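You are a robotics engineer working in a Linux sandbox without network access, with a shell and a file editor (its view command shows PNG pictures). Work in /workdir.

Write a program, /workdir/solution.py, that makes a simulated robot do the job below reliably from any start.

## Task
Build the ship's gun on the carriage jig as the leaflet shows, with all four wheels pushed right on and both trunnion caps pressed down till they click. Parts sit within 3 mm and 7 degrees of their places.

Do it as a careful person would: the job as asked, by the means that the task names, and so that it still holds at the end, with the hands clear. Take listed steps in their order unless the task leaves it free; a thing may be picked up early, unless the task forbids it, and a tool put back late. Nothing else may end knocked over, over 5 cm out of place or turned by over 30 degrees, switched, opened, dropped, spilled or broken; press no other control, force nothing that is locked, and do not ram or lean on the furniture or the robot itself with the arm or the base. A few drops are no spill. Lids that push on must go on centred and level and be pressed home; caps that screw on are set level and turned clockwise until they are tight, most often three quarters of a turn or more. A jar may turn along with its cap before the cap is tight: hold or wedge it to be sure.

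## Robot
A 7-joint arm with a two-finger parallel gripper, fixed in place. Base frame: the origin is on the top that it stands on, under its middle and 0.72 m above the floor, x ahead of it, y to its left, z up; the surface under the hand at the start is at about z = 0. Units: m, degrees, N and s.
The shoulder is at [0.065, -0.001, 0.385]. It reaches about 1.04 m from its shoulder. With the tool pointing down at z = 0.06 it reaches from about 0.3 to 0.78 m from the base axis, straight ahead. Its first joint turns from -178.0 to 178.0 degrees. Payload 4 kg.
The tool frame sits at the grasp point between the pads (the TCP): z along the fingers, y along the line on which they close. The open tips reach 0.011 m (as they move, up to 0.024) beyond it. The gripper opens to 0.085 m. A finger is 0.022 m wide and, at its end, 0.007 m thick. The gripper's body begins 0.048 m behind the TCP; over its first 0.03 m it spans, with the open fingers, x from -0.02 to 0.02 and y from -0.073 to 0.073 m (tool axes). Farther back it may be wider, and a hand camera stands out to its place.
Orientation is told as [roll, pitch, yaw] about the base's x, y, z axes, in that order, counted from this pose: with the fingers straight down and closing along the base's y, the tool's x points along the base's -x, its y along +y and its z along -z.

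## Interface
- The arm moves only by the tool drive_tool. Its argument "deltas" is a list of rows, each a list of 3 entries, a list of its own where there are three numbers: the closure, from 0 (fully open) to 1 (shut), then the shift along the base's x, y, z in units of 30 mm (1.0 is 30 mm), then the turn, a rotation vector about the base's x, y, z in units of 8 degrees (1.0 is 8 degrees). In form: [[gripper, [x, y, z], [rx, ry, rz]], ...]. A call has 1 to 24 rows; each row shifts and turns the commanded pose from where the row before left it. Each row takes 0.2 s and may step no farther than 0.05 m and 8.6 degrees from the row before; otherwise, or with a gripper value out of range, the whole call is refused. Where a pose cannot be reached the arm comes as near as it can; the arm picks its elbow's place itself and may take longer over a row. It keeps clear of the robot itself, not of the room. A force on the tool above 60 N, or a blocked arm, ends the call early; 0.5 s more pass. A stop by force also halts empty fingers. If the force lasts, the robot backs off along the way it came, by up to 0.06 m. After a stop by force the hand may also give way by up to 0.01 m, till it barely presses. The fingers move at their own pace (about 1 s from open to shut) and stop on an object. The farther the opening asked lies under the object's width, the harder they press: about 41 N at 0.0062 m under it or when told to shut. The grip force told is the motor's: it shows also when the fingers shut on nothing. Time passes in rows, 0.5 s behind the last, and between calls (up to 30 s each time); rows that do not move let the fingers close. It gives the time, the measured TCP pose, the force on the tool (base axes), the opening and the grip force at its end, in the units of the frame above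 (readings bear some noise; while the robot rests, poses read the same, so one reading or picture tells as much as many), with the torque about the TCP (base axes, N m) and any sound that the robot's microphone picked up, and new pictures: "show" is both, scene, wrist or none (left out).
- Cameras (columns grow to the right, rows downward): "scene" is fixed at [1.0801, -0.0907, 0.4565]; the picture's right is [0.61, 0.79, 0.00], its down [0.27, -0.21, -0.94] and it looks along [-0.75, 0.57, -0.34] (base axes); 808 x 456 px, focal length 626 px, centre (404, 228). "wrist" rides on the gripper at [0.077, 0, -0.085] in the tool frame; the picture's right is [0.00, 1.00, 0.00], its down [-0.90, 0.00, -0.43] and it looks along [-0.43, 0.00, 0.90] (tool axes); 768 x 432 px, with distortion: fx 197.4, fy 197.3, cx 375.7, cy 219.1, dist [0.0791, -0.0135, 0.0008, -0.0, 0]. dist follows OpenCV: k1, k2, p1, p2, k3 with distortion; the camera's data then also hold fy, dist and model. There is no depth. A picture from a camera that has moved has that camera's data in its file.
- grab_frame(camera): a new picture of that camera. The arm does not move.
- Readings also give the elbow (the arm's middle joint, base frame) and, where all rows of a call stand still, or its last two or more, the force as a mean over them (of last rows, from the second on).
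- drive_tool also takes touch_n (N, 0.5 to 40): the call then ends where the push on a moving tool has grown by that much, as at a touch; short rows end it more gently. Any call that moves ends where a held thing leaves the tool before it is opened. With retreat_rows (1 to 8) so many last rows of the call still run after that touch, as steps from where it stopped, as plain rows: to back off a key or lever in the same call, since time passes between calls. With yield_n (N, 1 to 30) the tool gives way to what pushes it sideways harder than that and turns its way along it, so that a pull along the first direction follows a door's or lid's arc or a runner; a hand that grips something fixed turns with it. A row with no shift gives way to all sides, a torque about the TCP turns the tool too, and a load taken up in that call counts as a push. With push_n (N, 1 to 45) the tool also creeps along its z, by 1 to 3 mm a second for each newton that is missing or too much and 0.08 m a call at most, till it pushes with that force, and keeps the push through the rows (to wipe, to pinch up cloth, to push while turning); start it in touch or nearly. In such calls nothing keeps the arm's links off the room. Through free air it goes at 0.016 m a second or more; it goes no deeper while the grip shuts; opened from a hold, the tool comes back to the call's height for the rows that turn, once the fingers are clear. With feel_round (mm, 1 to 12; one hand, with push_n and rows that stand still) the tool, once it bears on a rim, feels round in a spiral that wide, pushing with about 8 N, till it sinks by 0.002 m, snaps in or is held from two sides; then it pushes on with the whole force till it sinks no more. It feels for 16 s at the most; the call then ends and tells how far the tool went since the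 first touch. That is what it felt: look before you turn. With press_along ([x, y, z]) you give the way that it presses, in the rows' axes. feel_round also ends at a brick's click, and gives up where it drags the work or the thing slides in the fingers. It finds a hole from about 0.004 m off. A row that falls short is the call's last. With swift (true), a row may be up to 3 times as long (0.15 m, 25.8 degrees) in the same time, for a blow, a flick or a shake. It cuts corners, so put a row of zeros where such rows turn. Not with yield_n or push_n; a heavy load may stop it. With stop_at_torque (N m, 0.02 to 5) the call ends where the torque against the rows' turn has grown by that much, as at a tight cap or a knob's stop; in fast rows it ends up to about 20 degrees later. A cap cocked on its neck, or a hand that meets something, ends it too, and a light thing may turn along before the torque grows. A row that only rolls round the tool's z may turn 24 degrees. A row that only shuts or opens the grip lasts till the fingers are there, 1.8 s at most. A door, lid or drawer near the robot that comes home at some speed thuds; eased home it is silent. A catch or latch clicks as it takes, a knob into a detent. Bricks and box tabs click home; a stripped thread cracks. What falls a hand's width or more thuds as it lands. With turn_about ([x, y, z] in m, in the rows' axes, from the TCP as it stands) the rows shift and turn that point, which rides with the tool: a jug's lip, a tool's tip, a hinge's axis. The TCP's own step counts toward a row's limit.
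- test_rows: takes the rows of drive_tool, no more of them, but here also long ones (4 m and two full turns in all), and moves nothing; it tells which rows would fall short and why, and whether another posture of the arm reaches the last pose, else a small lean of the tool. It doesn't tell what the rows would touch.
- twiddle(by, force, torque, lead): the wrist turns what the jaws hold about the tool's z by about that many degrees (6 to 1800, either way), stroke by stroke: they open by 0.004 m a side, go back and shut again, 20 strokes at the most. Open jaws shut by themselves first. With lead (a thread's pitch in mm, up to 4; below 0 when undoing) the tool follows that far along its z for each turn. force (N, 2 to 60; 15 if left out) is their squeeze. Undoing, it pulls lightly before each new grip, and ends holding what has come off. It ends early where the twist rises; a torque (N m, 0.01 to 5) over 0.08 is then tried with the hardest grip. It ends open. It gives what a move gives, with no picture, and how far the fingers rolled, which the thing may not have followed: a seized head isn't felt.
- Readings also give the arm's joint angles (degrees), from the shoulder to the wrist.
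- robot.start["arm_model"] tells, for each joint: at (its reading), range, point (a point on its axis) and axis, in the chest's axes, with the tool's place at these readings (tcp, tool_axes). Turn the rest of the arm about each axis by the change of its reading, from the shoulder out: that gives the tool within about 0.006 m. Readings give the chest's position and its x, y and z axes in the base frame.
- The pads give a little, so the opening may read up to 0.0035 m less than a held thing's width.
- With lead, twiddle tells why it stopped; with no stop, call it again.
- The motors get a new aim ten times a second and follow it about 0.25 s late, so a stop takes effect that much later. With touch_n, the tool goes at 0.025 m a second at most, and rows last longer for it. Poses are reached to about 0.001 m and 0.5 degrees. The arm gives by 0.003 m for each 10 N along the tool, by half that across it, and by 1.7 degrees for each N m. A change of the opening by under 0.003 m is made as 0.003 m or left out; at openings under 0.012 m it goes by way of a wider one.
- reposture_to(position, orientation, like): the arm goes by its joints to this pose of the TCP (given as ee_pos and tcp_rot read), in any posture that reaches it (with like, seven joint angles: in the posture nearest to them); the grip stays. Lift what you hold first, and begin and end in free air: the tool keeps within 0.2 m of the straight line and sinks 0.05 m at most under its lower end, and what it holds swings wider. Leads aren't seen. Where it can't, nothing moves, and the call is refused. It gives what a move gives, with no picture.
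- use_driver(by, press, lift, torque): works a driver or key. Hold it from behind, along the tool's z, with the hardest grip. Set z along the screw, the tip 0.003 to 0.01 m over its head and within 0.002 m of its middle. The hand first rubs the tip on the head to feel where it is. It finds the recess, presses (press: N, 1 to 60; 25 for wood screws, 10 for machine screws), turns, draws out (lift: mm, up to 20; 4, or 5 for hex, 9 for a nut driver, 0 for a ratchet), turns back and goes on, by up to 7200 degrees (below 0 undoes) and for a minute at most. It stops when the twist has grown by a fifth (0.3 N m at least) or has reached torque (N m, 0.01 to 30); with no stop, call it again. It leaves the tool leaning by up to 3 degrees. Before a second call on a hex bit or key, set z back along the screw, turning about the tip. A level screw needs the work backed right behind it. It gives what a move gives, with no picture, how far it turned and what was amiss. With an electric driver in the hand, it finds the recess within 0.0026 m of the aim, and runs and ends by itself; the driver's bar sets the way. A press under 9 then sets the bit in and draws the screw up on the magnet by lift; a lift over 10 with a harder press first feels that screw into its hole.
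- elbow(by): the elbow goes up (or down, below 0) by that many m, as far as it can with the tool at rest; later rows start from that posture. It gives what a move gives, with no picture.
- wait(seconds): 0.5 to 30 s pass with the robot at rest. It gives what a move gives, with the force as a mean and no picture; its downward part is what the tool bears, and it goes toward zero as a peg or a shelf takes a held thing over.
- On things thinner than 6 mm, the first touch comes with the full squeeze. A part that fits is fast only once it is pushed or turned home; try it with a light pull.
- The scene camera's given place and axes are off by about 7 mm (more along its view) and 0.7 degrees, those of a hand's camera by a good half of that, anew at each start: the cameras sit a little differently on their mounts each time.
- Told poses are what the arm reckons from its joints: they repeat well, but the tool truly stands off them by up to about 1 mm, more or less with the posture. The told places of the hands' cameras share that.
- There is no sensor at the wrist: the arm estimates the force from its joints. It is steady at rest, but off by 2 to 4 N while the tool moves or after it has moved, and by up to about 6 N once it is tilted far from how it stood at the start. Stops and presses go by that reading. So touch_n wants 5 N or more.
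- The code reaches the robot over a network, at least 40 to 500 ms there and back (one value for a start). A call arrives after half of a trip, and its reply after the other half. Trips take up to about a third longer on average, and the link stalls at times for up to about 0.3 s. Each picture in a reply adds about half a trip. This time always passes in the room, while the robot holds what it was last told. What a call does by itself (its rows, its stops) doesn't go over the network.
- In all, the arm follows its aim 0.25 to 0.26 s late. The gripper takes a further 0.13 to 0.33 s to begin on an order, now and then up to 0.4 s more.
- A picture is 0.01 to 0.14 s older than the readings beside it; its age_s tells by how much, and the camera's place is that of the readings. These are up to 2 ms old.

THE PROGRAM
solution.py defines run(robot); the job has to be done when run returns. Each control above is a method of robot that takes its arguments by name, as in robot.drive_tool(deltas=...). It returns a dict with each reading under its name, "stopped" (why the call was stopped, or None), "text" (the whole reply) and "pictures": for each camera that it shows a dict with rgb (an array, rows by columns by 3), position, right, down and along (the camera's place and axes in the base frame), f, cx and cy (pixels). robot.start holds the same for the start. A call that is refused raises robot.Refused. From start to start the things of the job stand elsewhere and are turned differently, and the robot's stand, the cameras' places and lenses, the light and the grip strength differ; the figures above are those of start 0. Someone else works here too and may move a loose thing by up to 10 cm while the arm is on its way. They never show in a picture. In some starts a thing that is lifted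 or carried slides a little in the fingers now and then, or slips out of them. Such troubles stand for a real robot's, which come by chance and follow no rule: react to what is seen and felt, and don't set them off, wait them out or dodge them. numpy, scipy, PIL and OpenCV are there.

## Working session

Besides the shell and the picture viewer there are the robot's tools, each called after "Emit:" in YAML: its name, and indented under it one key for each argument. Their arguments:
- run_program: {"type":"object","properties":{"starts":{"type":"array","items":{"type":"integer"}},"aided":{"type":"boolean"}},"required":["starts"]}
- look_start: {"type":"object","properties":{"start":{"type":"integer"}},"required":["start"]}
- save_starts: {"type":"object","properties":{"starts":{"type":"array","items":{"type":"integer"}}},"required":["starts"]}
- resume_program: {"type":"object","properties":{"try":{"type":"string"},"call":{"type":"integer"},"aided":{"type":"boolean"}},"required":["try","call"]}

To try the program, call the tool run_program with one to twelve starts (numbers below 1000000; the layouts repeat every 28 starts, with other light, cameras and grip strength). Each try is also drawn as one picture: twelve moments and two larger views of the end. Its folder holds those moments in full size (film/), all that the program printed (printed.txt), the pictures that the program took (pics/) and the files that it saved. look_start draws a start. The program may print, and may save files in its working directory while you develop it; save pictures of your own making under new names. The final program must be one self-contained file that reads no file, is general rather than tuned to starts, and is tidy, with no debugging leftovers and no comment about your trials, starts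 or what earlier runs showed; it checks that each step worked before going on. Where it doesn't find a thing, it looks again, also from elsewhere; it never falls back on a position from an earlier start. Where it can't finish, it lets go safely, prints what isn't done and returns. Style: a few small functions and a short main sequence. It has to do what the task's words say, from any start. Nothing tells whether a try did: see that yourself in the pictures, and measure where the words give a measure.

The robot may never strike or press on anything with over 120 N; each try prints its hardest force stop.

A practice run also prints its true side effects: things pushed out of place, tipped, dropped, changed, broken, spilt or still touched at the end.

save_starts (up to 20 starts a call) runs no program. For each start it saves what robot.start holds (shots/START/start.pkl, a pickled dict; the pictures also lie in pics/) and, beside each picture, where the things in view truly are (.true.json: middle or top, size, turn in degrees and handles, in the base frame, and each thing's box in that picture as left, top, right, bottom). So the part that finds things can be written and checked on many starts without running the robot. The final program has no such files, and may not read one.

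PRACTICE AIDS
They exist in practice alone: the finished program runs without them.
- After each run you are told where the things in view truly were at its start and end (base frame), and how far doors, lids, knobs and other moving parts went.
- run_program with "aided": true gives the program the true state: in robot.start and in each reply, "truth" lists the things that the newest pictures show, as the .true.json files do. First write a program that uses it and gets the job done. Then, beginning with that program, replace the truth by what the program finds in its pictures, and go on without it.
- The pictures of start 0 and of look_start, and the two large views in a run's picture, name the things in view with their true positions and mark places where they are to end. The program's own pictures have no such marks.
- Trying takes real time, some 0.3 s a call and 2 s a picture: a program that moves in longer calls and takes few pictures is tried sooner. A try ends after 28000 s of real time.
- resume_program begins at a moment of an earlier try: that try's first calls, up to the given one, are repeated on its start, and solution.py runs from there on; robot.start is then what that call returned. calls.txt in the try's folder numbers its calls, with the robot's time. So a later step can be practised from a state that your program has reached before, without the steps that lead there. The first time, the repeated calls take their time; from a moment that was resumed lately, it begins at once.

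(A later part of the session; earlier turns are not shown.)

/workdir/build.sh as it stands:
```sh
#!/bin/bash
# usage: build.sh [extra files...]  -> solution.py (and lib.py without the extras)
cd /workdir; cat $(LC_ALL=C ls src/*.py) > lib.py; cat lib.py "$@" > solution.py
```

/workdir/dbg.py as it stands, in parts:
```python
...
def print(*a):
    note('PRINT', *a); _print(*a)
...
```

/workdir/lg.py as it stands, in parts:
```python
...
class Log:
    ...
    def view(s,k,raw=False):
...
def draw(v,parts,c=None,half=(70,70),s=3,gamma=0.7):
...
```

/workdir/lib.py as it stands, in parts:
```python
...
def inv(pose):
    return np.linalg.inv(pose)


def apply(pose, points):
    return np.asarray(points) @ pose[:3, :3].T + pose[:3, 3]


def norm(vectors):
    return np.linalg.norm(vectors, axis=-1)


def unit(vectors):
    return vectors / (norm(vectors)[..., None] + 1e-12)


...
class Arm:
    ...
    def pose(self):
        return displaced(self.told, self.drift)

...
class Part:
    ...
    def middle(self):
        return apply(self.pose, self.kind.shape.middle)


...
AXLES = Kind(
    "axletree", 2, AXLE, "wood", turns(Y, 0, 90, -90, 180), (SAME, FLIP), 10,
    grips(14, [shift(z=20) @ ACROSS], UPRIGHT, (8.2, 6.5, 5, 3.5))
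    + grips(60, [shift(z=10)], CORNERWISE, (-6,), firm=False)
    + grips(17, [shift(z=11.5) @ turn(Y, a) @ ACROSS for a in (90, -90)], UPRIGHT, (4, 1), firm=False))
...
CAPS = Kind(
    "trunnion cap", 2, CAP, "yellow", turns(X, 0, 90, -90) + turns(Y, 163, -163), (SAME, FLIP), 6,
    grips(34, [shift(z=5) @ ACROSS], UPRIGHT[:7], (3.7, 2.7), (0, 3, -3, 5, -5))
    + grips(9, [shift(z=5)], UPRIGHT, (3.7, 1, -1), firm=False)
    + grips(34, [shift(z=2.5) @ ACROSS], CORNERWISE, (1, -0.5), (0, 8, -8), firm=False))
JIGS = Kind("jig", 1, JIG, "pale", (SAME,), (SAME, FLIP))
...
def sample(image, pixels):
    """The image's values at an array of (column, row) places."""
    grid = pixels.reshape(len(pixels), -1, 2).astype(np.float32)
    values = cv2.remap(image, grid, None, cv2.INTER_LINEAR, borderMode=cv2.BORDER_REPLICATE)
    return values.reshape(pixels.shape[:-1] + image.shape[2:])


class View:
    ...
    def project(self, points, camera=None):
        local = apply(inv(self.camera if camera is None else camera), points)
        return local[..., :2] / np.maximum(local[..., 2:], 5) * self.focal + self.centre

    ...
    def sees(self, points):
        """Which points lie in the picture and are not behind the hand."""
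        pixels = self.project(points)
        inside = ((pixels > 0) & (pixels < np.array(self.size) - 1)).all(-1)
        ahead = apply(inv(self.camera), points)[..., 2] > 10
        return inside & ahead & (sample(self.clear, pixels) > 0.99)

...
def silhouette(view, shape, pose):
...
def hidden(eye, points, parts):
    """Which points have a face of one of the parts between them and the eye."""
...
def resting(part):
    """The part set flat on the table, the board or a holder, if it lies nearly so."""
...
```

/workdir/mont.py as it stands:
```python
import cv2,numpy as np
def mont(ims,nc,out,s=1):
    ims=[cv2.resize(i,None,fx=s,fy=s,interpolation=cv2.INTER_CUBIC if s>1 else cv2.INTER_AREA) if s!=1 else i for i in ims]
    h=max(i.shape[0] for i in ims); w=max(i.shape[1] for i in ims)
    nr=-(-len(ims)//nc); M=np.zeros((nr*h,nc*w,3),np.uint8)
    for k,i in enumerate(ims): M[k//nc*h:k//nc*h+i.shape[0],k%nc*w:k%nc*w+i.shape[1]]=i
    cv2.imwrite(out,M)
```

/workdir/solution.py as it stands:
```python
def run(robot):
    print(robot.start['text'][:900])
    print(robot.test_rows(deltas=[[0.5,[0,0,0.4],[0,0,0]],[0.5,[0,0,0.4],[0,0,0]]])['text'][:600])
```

```bash
cd /workdir; export OMP_NUM_THREADS=1 OPENBLAS_NUM_THREADS=1; ./build.sh dbg.py; grep -v "seated 0.00" runs/021_start17/x_notes.txt | sed -n 37,52p | grep -v stays | sed 's/  */ /g' | cut -c1-150; python3 - <<E
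from lg import *
np.set_printoptions(precision=1,suppress=True,linewidth=200)
ims=[]
L=Log('021_start17')
for k in (33,34):
    v=L.view(k); j=v.parts[0]; ims.append(draw(v,v.parts,j.middle+20*Z,(100,75),2.4))
L=Log('021_start15')
print(len(L.shots))
for k in (len(L.shots)-12,len(L.shots)-11):
    v=L.view(k); p=[p for p in v.parts if p.kind is AXLES and not p.seat][0]; ims.append(draw(v,v.parts,p.middle,(100,75),2.4)); print(p.pose, apply(inv(v.parts[0].pose),p.middle))
L=Log('021_start10')
for k in (116,118):
    v=L.view(k); p=min((p for p in v.parts if p.kind is CAPS),key=lambda p:p.middle[2]); ims.append(draw(v,v.parts,p.middle,(50,37),4.8)); print(p.pose)
mont(ims,3,'v/a.png')
E
```

```text
136 p45 jig [ 0.1 0.8 -0.8] 0.51 1
136 p45 check rear axletree [ 0.1 0.6 1.5 -4.2 -0.2 0.2] apart 4.99 seated 0.34 free 0.66
136 p45 check front axletree [ 0.0 -0.1 0.1 0.3 -0.3 0.2] apart 0.43 seated 0.70 free 0.72
136 p45 ['jig', 'cheek', 'cheek', 'barrel', 'quoin', 'trunnion cap', 'trunnion cap', 'axletree', 'axletree*', 'wheel', 'wheel', 'wheel', 'wheel']
136 p45 regrip cheek 0.55 [-14.0 0.0 -43.5 0.0 0.0 0.0] 23 23
152 p49 picked cheek [ 0.0 0.3 0.1 -0.3 -0.2 0.1] 8.70 38.00
155 p50 slid [ 0.0 0.2 0.2 -0.1 0.0 -0.1] 0.75 wide [ 0.1 0.2 0.2 -0.1 -0.1 -0.1] 0.75 TRUE [ 0.9 0.3 0.4 -0.1]
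162 p52 plan rear axletree 0.55 [ 0.0 0.0 -38.0 0.0 0.0 -90.0] 28 28
174 p56 picked axletree [-0.4 -0.2 0.0 -0.0 0.2 -0.1] 14.00 38.00
177 p57 slid [-0.0 0.2 0.2 -0.1 -0.0 0.0] 0.62 wide [ 0.2 0.2 -0.1 -0.0 0.2 0.1] 0.61 TRUE [ 0.7 0.2 0.3 -0.3]
179 p58 slid [-0.0 0.0 0.1 0.0 -0.1 0.0] 0.60 wide [ 0.2 -0.0 -0.4 0.1 0.2 0.0] 0.60 TRUE [ 0.6 0.0 -0.2 -0.4]
180 p58 at [-0.3 0.1 12.0] [ 0.9 0.6 -0.7]
181 p58 at [-0.1 0.8 7.6] [ 1.2 0.5 -1.4]
182 p58 at [-0.5 -0.8 -0.5] [-2.4 2.1 4.9]
93
[[  -0.     0.4   -0.9  581.9]
 [   0.     0.9    0.4 -134.9]
 [   1.     0.    -0.    16. ]
 [   0.     0.     0.     1. ]] [-96.9  -8.    7. ]
[[  -0.     0.4   -0.9  581.9]
 [   0.     0.9    0.4 -134.9]
 [   1.     0.    -0.    16. ]
 [   0.     0.     0.     1. ]] [-96.9  -8.    7. ]
[[ -0.9  -0.5  -0.  331.3]
 [  0.5  -0.9  -0.  429.9]
 [ -0.   -0.    1.    9. ]
 [  0.    0.    0.    1. ]]
[[ -0.9  -0.5   0.  331.5]
 [  0.5  -0.9   0.  429.5]
 [  0.    0.    1.    9. ]
 [  0.    0.    0.    1. ]]
```

View /workdir/v/a.png

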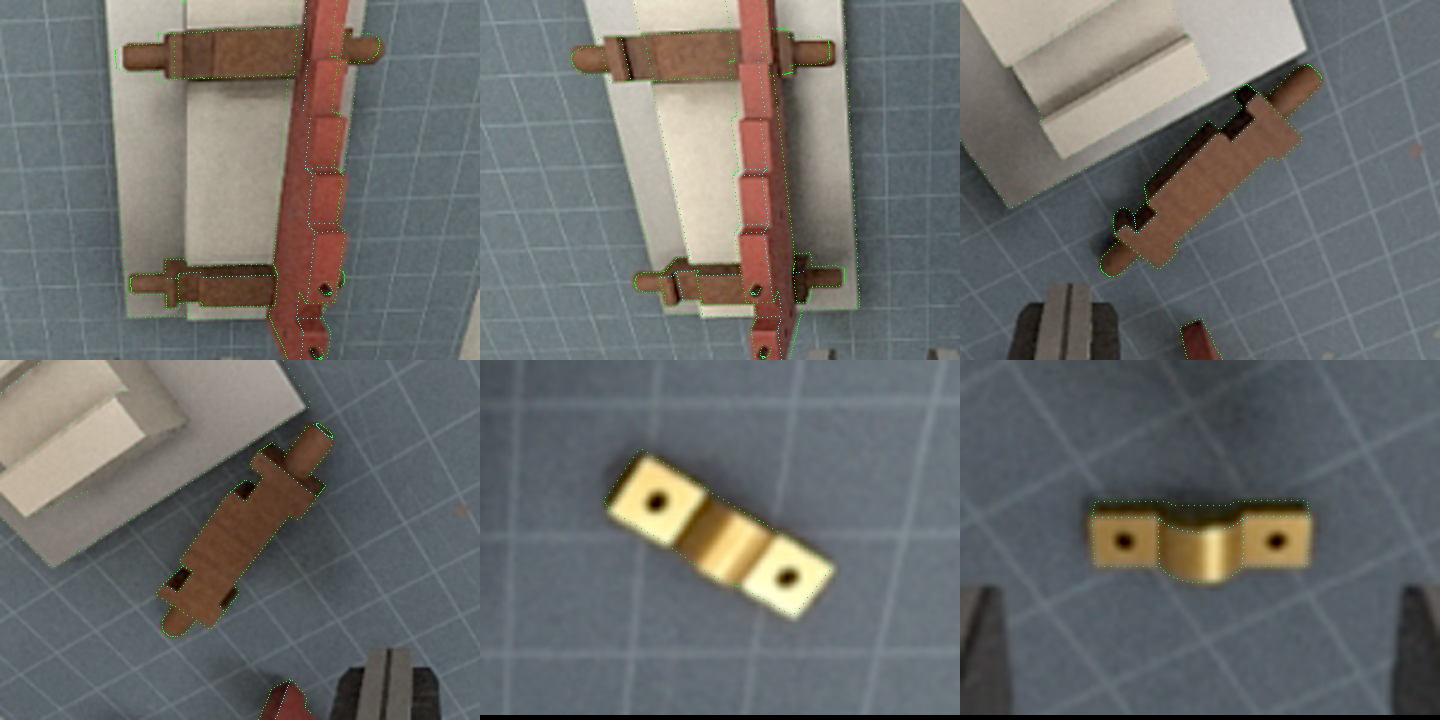

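```bash
cd /workdir; export OMP_NUM_THREADS=1 OPENBLAS_NUM_THREADS=1; grep -v "seated 0.00" runs/021_start10/x_notes.txt | grep -v "check\| jig" | tail -19 | head -14| sed 's/  */ /g' | cut -c1-150; python3 - <<E
from lg import *
np.set_printoptions(precision=1,suppress=True,linewidth=200)
L=Log('021_start10')
for k in (118,120,122,128,129,130,133,140,141,142,143):
    h=L.shots[k]; T=h['truth']['things'] if isinstance(h['truth'],dict) else h['truth']
    print(k,h['call'],h['tool'][:3,3],round(h['gap'],1),[(t['centre'],t['yaw'],t['tilt']) for t in T if t['name']=='trunnion cap' and t['centre'][2]<.05])
for q in L.quiet:
    if L.shots[118]['call']<=q[0]<=L.shots[118]['call']+8 or L.shots[130]['call']<=q[0]<=L.shots[130]['call']+8: print(q)
E
```

```text
425 p128 plan right trunnion cap 1.99 [ 0.0 -5.0 -25.6 0.0 0.0 -90.0] 48 48
441 p131 PRINT the fingers missed the trunnion cap
461 p140 ['jig', 'cheek*', 'cheek*', 'barrel*', 'quoin*', 'trunnion cap*', 'trunnion cap', 'axletree*', 'axletree*', 'wheel*', 'wheel*', 'wheel*', 'wh
461 p140 plan right trunnion cap 1.99 [ 0.0 -5.0 -25.6 0.0 0.0 -90.0] 48 48
473 p144 picked trunnion cap [-0.5 -0.2 -0.2 0.1 -0.2 0.3] 34.00 29.70
476 p145 slid [ 0.0 0.1 -0.1 -0.0 0.0 -0.0] 0.76 wide [ 1.1 0.2 -1.4 0.3 0.0 -0.0] 0.77 TRUE [ 0.1 -0.1 -0.3 -0.4]
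476 p145 stays [-0.0 0.0 0.1] 0.58
478 p146 slid [ 0.1 0.1 -0.0 -0.0 0.2 -0.0] 0.75 wide [ 1.7 0.1 -1.9 0.2 -0.0 0.0] 0.79 TRUE [ 0.6 -0.3 -0.2 -0.3]
478 p146 stays [-0.1 -0.0 0.1] 0.59
482 p146 at [-0.2 -0.3 7.4] [-1.1 0.1 -0.3]
483 p146 at [-0.0 -0.6 1.1] [-1.4 -1.7 7.3]
483 p146 at [-0.0 -0.6 1.1] [-1.4 -1.7 7.3]
492 p149 stays [ 0.0 -0.0 0.1] 0.55
494 p149 press 3 [1.1 0.3 0.6] [-0.1 -2.3 5.8]
118 399 [333.8 434.8  66.6] 48.8 [([0.331, 0.431, 0.014], -30.0, 0)]
120 411 [240.5 259.5 160.6] 48.0 [([0.331, 0.432, 0.014], -29.0, 0)]
122 415 [240.4 448.5 160.2] 48.0 [([0.331, 0.432, 0.014], -29.0, 0)]
128 427 [308.  382.9  75.6] 48.0 [([0.331, 0.432, 0.014], -29.0, 0)]
129 429 [356.1 384.2  75.3] 48.0 [([0.331, 0.432, 0.014], -29.0, 0)]
130 432 [333.8 436.5  68.7] 48.0 [([0.331, 0.432, 0.014], -29.0, 0)]
133 449 [240.2 640.1 159.7] 48.0 [([0.332, 0.433, 0.014], -29.0, 0)]
140 463 [306.7 385.1  74.2] 48.0 [([0.332, 0.433, 0.014], -29.0, 0)]
141 465 [356.1 386.6  73.9] 48.0 [([0.332, 0.433, 0.014], -29.0, 0)]
142 468 [334.  438.9  67. ] 48.0 [([0.332, 0.433, 0.014], -29.0, 0)]
143 473 [334.5 437.5  34.6] 34.0 [([0.332, 0.434, 0.014], -30.0, 0)]
(400, 'settle', 0, array([ 0. ,  1.1, -0.2, -0.2, -0.1,  0.2]))
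(401, 'settle', 1, array([ 0.4,  0.2,  0. , -0.2, -0.1,  0.1]))
(402, 'settle', 0, array([ 0.5,  0.4,  0.2, -0.2, -0.1,  0.1]))
(403, 'settle', 1, array([ 0. ,  0.2, -0.4,  0.2,  0. ,  0.1]))
(433, 'settle', 0, array([ 0.4, -0.8, -1.7,  0.6, -0.4, -0.2]))
(434, 'settle', 1, array([ 0.2,  0.5, -0.7,  0.6, -0.4, -0.2]))
(435, 'settle', 0, array([ 0.1,  0.4, -0.5,  0.6, -0.4, -0.2]))
(436, 'settle', 1, array([ 0. ,  0.5, -0.6, -0.1, -0. , -0.2]))
(437, 'settle', 2, array([-0.1,  0.3, -0.6, -0.1, -0. ,  0.3]))
(438, 'settle', 3, array([ 0.3, -0.8,  0.4, -0.1, -0. , -0.2]))
(439, 'settle', 4, array([-0.5,  0.3, -0.1, -0.1, -0. , -0.2]))
```

```bash
cd /workdir; sed -n 399,408p runs/021_start10/calls.txt; cat > solution.py <<E
def run(robot):
    print(robot.start['text'][:500])
    robot.grab_frame(camera='wrist')
    print(robot.wait(seconds=1)['finger_gap'])
E
```

```text
399 602.7 s grab_frame
400 604.3 s drive_tool
401 605.1 s drive_tool
402 606.8 s drive_tool
403 607.8 s drive_tool
404 609.6 s drive_tool
405 611.6 s drive_tool
406 612.7 s drive_tool
407 615.1 s drive_tool
408 620.2 s drive_tool
```

Emit:
resume_program:
  try: "021_start10"
  call: 404

```text
start 10: the program ran to its end; ended at 611 s after 2 calls; force stops 0; side effects: gun capsquare0 is still touched; picture: runs/024_start10/film.png
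truly, at the start (base frame, m): axletree middle [0.244, 0.292, 0.019], turned 162.0 degrees; carriage cheek middle [0.13, 0.234, 0.036], turned 90.0 degrees; axletree middle [0.399, 0.47, 0.019], turned 16.0 degrees; carriage cheek middle [0.185, 0.234, 0.036], turned 90.0 degrees; carriage wheel middle [0.28, 0.59, 0.024], turned 90.0 degrees; carriage wheel middle [0.251, 0.663, 0.024], turned -150.0 degrees; carriage wheel middle [0.421, 0.63, 0.015], turned 145.0 degrees; carriage wheel middle [0.374, 0.69, 0.024], turned -109.0 degrees; quoin middle [0.391, 0.192, 0.021], turned -31.0 degrees; gun barrel middle [0.098, 0.613, 0.022], turned -94.0 degrees; trunnion cap middle [0.28, 0.725, 0.021], turned 90.0 degrees; trunnion cap middle [0.335, 0.725, 0.021], turned 90.0 degrees; carriage jig middle [0.205, 0.45, 0.027], turned 90.0 degrees; gun carriage board middle [0.24, 0.45, 0.014], turned 90.0 degrees; gun carriage leaflet middle [-0.078, 0.451, 0.133], turned 86.0 degrees
truly, at the end (base frame, m): axletree middle [0.205, 0.494, 0.044], turned 90.0 degrees; carriage cheek middle [0.225, 0.449, 0.071], turned 90.0 degrees; axletree middle [0.205, 0.406, 0.044], turned -90.0 degrees; carriage cheek middle [0.185, 0.448, 0.071], turned 90.0 degrees; carriage wheel middle [0.24, 0.494, 0.044], turned 90.0 degrees; carriage wheel middle [0.24, 0.406, 0.043], turned 90.0 degrees; carriage wheel middle [0.17, 0.406, 0.044], turned -90.0 degrees; quoin middle [0.205, 0.401, 0.06], turned 90.0 degrees; gun barrel middle [0.205, 0.479, 0.087], turned 90.0 degrees; trunnion cap middle [0.331, 0.432, 0.014], turned -29.0 degrees; trunnion cap middle [0.185, 0.485, 0.096], turned -90.0 degrees; gun carriage board middle [0.24, 0.45, 0.014], turned 90.0 degrees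; carriage jig middle [0.205, 0.45, 0.027], turned 90.0 degrees; gun carriage leaflet middle [-0.078, 0.451, 0.133], turned 86.0 degrees
time: 609.6
ee_pos: [0.3348, 0.4377, 0.0418]
tcp_rot: [0.0, 0.0, -119.7]
contact_force: [-1.6, -1.4, 11.4]
mean force: [-1.76, -1.09, 6.68]
torque: [0.06, -0.14, -0.22]
finger_gap: 0.0
gripper_force: 19.7
joint angles: [46.4, 58.5, -19.0, 91.1, 28.7, 35.2, -20.4]
elbow: [0.3112, 0.2551, 0.6061]
joints allow a turn about the tool's z of: [230.0, -220.0]
chest position: [-0.0002, 0.0, 0.3847]
chest axes: [[1.0, 0.0, 0.0001], [0.0, 1.0, 0.0002], [-0.0001, -0.0002, 1.0]]
0.0
```

```bash
cd /workdir; export OMP_NUM_THREADS=1 OPENBLAS_NUM_THREADS=1
./build.sh dbg.py; python3 - <<E
from lg import *
np.set_printoptions(precision=2,suppress=True,linewidth=200)
rows={}
for run in ('021_start1','021_start2','021_start4','021_start6','021_start10','021_start12','021_start17'):
  L=Log(run)
  for k in range(12,min(len(L.shots),135),3):
    v=L.view(k)
    for i,p in enumerate(v.parts):
        if norm(p.middle-v.camera[:3,3])>190 or (v.held and v.held[0]==i): continue
        if not p.seat and p.kind is not JIGS:
            p=resting(p)
            if p is None: continue
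        sh=p.kind.shape; eye=v.camera[:3,3]; pts=apply(p.pose,sh.skin[:600]); n=sh.skin_normals[:600]@p.pose[:3,:3].T
        ok=((unit(eye-pts)*n).sum(1)>0.3)&v.sees(pts)&~hidden(eye,pts,[p]+[q for j,q in enumerate(v.parts) if j!=i])
        m=cv2.erode(silhouette(v,sh,p.pose),np.ones((3,3)))
        ok&=sample(m.astype(np.float32),v.project(pts))>0.99
        if ok.sum()<5: continue
        px=v.project(pts[ok]); rows.setdefault(p.kind.name,[]).append(np.c_[sample(v.tint,px)-L.mat,sample(v.likeness[p.kind.colour],px),n[ok][:,2]])
for name,r in rows.items():
    r=np.vstack(r); print(name,len(r))
    for lo,hi in ((-9,-2),(-2,-1.4),(-1.4,-.8),(-.8,0),(0,.6),(.6,9)):
        q=r[(r[:,2]>lo)&(r[:,2]<=hi)]
        if len(q)>0.01*len(r): print('  ',lo,hi,f'{len(q)/len(r):.2f}',np.median(q[:,:2],0),q[:,:2].std(0),'like',q[:,3].mean().round(2))
E
```

```text
cheek 18370
   -9 -2 0.01 [1.09 0.26] [0.21 0.13] like 0.91
   -2 -1.4 0.09 [1.04 0.29] [0.15 0.09] like 0.94
   -1.4 -0.8 0.51 [1.03 0.29] [0.14 0.05] like 0.95
   -0.8 0 0.38 [0.95 0.24] [0.15 0.06] like 0.95
   0 0.6 0.01 [0.78 0.18] [0.22 0.12] like 0.73
quoin 6389
   -1.4 -0.8 0.02 [0.41 0.75] [0.08 0.15] like 0.79
   -0.8 0 0.22 [0.37 0.7 ] [0.04 0.09] like 0.92
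   0 0.6 0.36 [0.34 0.67] [0.03 0.05] like 0.96
   0.6 9 0.39 [0.33 0.65] [0.04 0.05] like 0.96
axletree 10310
   -9 -2 0.03 [0.82 0.4 ] [0.18 0.14] like 0.44
   -2 -1.4 0.09 [0.73 0.51] [0.12 0.12] like 0.73
   -1.4 -0.8 0.25 [0.63 0.46] [0.1  0.11] like 0.83
   -0.8 0 0.64 [0.58 0.41] [0.06 0.07] like 0.87
jig 5320
   -1.4 -0.8 0.02 [0.26 0.23] [0.14 0.12] like 0.02
   -0.8 0 0.23 [0.2  0.16] [0.09 0.07] like 0.39
   0 0.6 0.52 [0.18 0.14] [0.03 0.03] like 0.9
   0.6 9 0.22 [0.17 0.16] [0.03 0.04] like 0.94
wheel 22356
   -2 -1.4 0.03 [0.7  0.57] [0.13 0.12] like 0.8
   -1.4 -0.8 0.12 [0.64 0.53] [0.09 0.09] like 0.88
   -0.8 0 0.60 [0.62 0.49] [0.05 0.06] like 0.91
   0 0.6 0.25 [0.59 0.47] [0.05 0.04] like 0.87
trunnion cap 11824
   -2 -1.4 0.02 [0.61 1.07] [0.16 0.22] like 0.79
   -1.4 -0.8 0.09 [0.35 0.94] [0.2  0.27] like 0.93
   -0.8 0 0.35 [0.44 0.89] [0.08 0.16] like 0.96
   0 0.6 0.46 [0.42 0.84] [0.05 0.12] like 0.98
   0.6 9 0.08 [0.26 0.64] [0.11 0.21] like 0.82
barrel 3484
   -9 -2 0.02 [0.62 0.13] [0.26 0.15] like 0.02
   -2 -1.4 0.06 [0.41 0.11] [0.18 0.12] like 0.27
   -1.4 -0.8 0.44 [0.23 0.08] [0.1  0.09] like 0.83
   -0.8 0 0.46 [0.2  0.06] [0.05 0.09] like 0.75
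   0 0.6 0.02 [0.16 0.02] [0.05 0.2 ] like 0.13
```

```bash
cd /workdir; for s in 1 2 4 6 10 12 17; do echo -n "$s: "; awk '/plan .*wheel/{f=1;n=0} /plan (quoin|barrel)/{f=0} /regrip/{f=0} f&&/  at \[/{n++; if(n==2){sub(/.*at /,""); printf "%s ", $0}} f&&n==1&&/ jig \[/{sub(/.*jig /,""); sub(/\].*/,"]"); printf "J%s", $0}' runs/021_start$s/x_notes.txt | sed 's/  */ /g'; echo; done; grep -h "slipped\|left the tool" runs/021_start{12,15,6}/x_notes.txt | cut -c1-70
```

```text
1: J[-0.1 0.4 0.4][-0.0 -0.4 0.1] [ 4.0 0.1 -0.4] J[ 0.2 0.3 -0.4][ 0.2 -0.2 0.3] [ 3.0 -1.0 -0.2] J[ 0.0 -0.2 -0.2][ 0.1 -0.2 0.1] [-6.5 -1.8 1.0] J[-0.1 -0.2 0.2][ 0.1 -0.3 0.2] [-6.7 0.2 0.6] 
2: J[-0.0 0.4 0.2][-0.0 -0.5 0.3] [ 5.0 -1.4 -2.3] J[ 0.0 -0.1 -0.1][-0.2 -0.7 0.4] [ 6.2 -1.5 -3.1] J[ 0.1 -0.3 -0.2][-0.4 0.0 -0.3] [-6.0 0.7 -0.9] J[-0.0 -0.3 0.3][0.3 0.1 0.0] [-6.4 -1.6 -1.4] 
4: J[-0.5 0.4 0.5][-0.1 -0.2 -0.4] [-0.1 4.8 -2.8] J[ 0.0 0.1 -0.3][ 0.7 -0.2 0.1] [ 0.5 5.8 -3.1] J[ 0.0 -0.2 -0.3][ 0.1 -0.2 0.1] [ 1.1 -2.3 0.5] J[-0.0 -0.3 0.2][ 0.6 -0.1 0.1] [ 0.7 -4.1 0.1] 
6: J[-0.2 0.4 0.3][-0.3 -0.3 0.2] [ 3.8 1.9 -2.2] J[ 0.0 0.3 -0.5][ 0.6 -0.6 0.3] [ 3.3 0.7 -0.9] J[ 0.1 -0.3 -0.3][-0.6 -0.0 0.8] [-5.4 1.0 -0.7] J[ 0.1 -0.4 0.3][ 0.4 0.3 -0.1] [-5.9 0.8 0.9] 
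10: J[-0.1 0.3 0.4][-0.3 -0.3 0.0] [ 2.4 -0.5 -1.2] J[ 0.0 0.1 -0.2][ 0.1 -0.5 0.3] [ 4.2 -1.2 -1.7] J[ 0.1 -0.1 -0.2][-0.3 -0.5 0.3] [-4.0 0.4 -0.1] J[ 0.1 -0.3 0.4][-0.0 0.3 -0.2] [-4.4 -1.4 -1.0] 
12: J[-0.2 0.4 0.3][-0.0 -0.3 0.3] [-1.2 3.2 -0.7] J[ 0.1 0.3 -0.5][ 0.7 -0.5 0.5] [ 1.0 4.3 -1.1] J[-0.1 -0.3 -0.3][ 0.2 0.0 -0.1] [-0.5 -2.7 2.0] J[-0.2 -0.3 0.2][-0.2 -0.2 -0.1] [ 0.1 -3.0 0.6] 
17: J[-0.6 0.4 0.6][ 0.1 -0.4 0.2] [-1.0 5.5 -3.1] J[ 0.1 0.1 -0.2][0.6 0.0 0.2] [ 2.4 5.8 -1.3] J[ 0.1 -0.1 -0.2][-0.1 0.1 -0.3] [-0.8 -3.8 -1.2] J[ 0.0 -0.3 0.3][ 0.1 0.0 -0.1] [ 0.2 -5.9 1.1] 
238 p72  !! [0.2593, 0.5244, 0.1615] [-0.8, 0.3, -0.7] stopped in row 
238 p72  PRINT the wheel slipped out of the fingers
326 p102 !! [0.4053, 0.4306, 0.1602] [1.1, -0.2, 0.0] stopped in row 1
326 p102 PRINT the wheel slipped out of the fingers
362 p116 !! [0.3647, 0.51, 0.0878] [-0.7, -0.3, 1.9] stopped in row 13
362 p116 PRINT the wheel slipped out of the fingers
477 p154 !! [0.1507, 0.2848, 0.0636] [-1.2, -0.6, 0.6] stopped in row 
477 p154 PRINT the barrel slipped out of the fingers
 71 p23  !! [0.539, -0.1127, 0.116] [2.1, 1.1, -0.5] stopped in row 20
 71 p23  PRINT the axletree slipped out of the fingers
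448 p132 !! [0.3248, 0.4382, 0.0581] [-1.2, 0.4, 0.7] stopped in row 1
448 p132 PRINT the trunnion cap slipped out of the fingers
```

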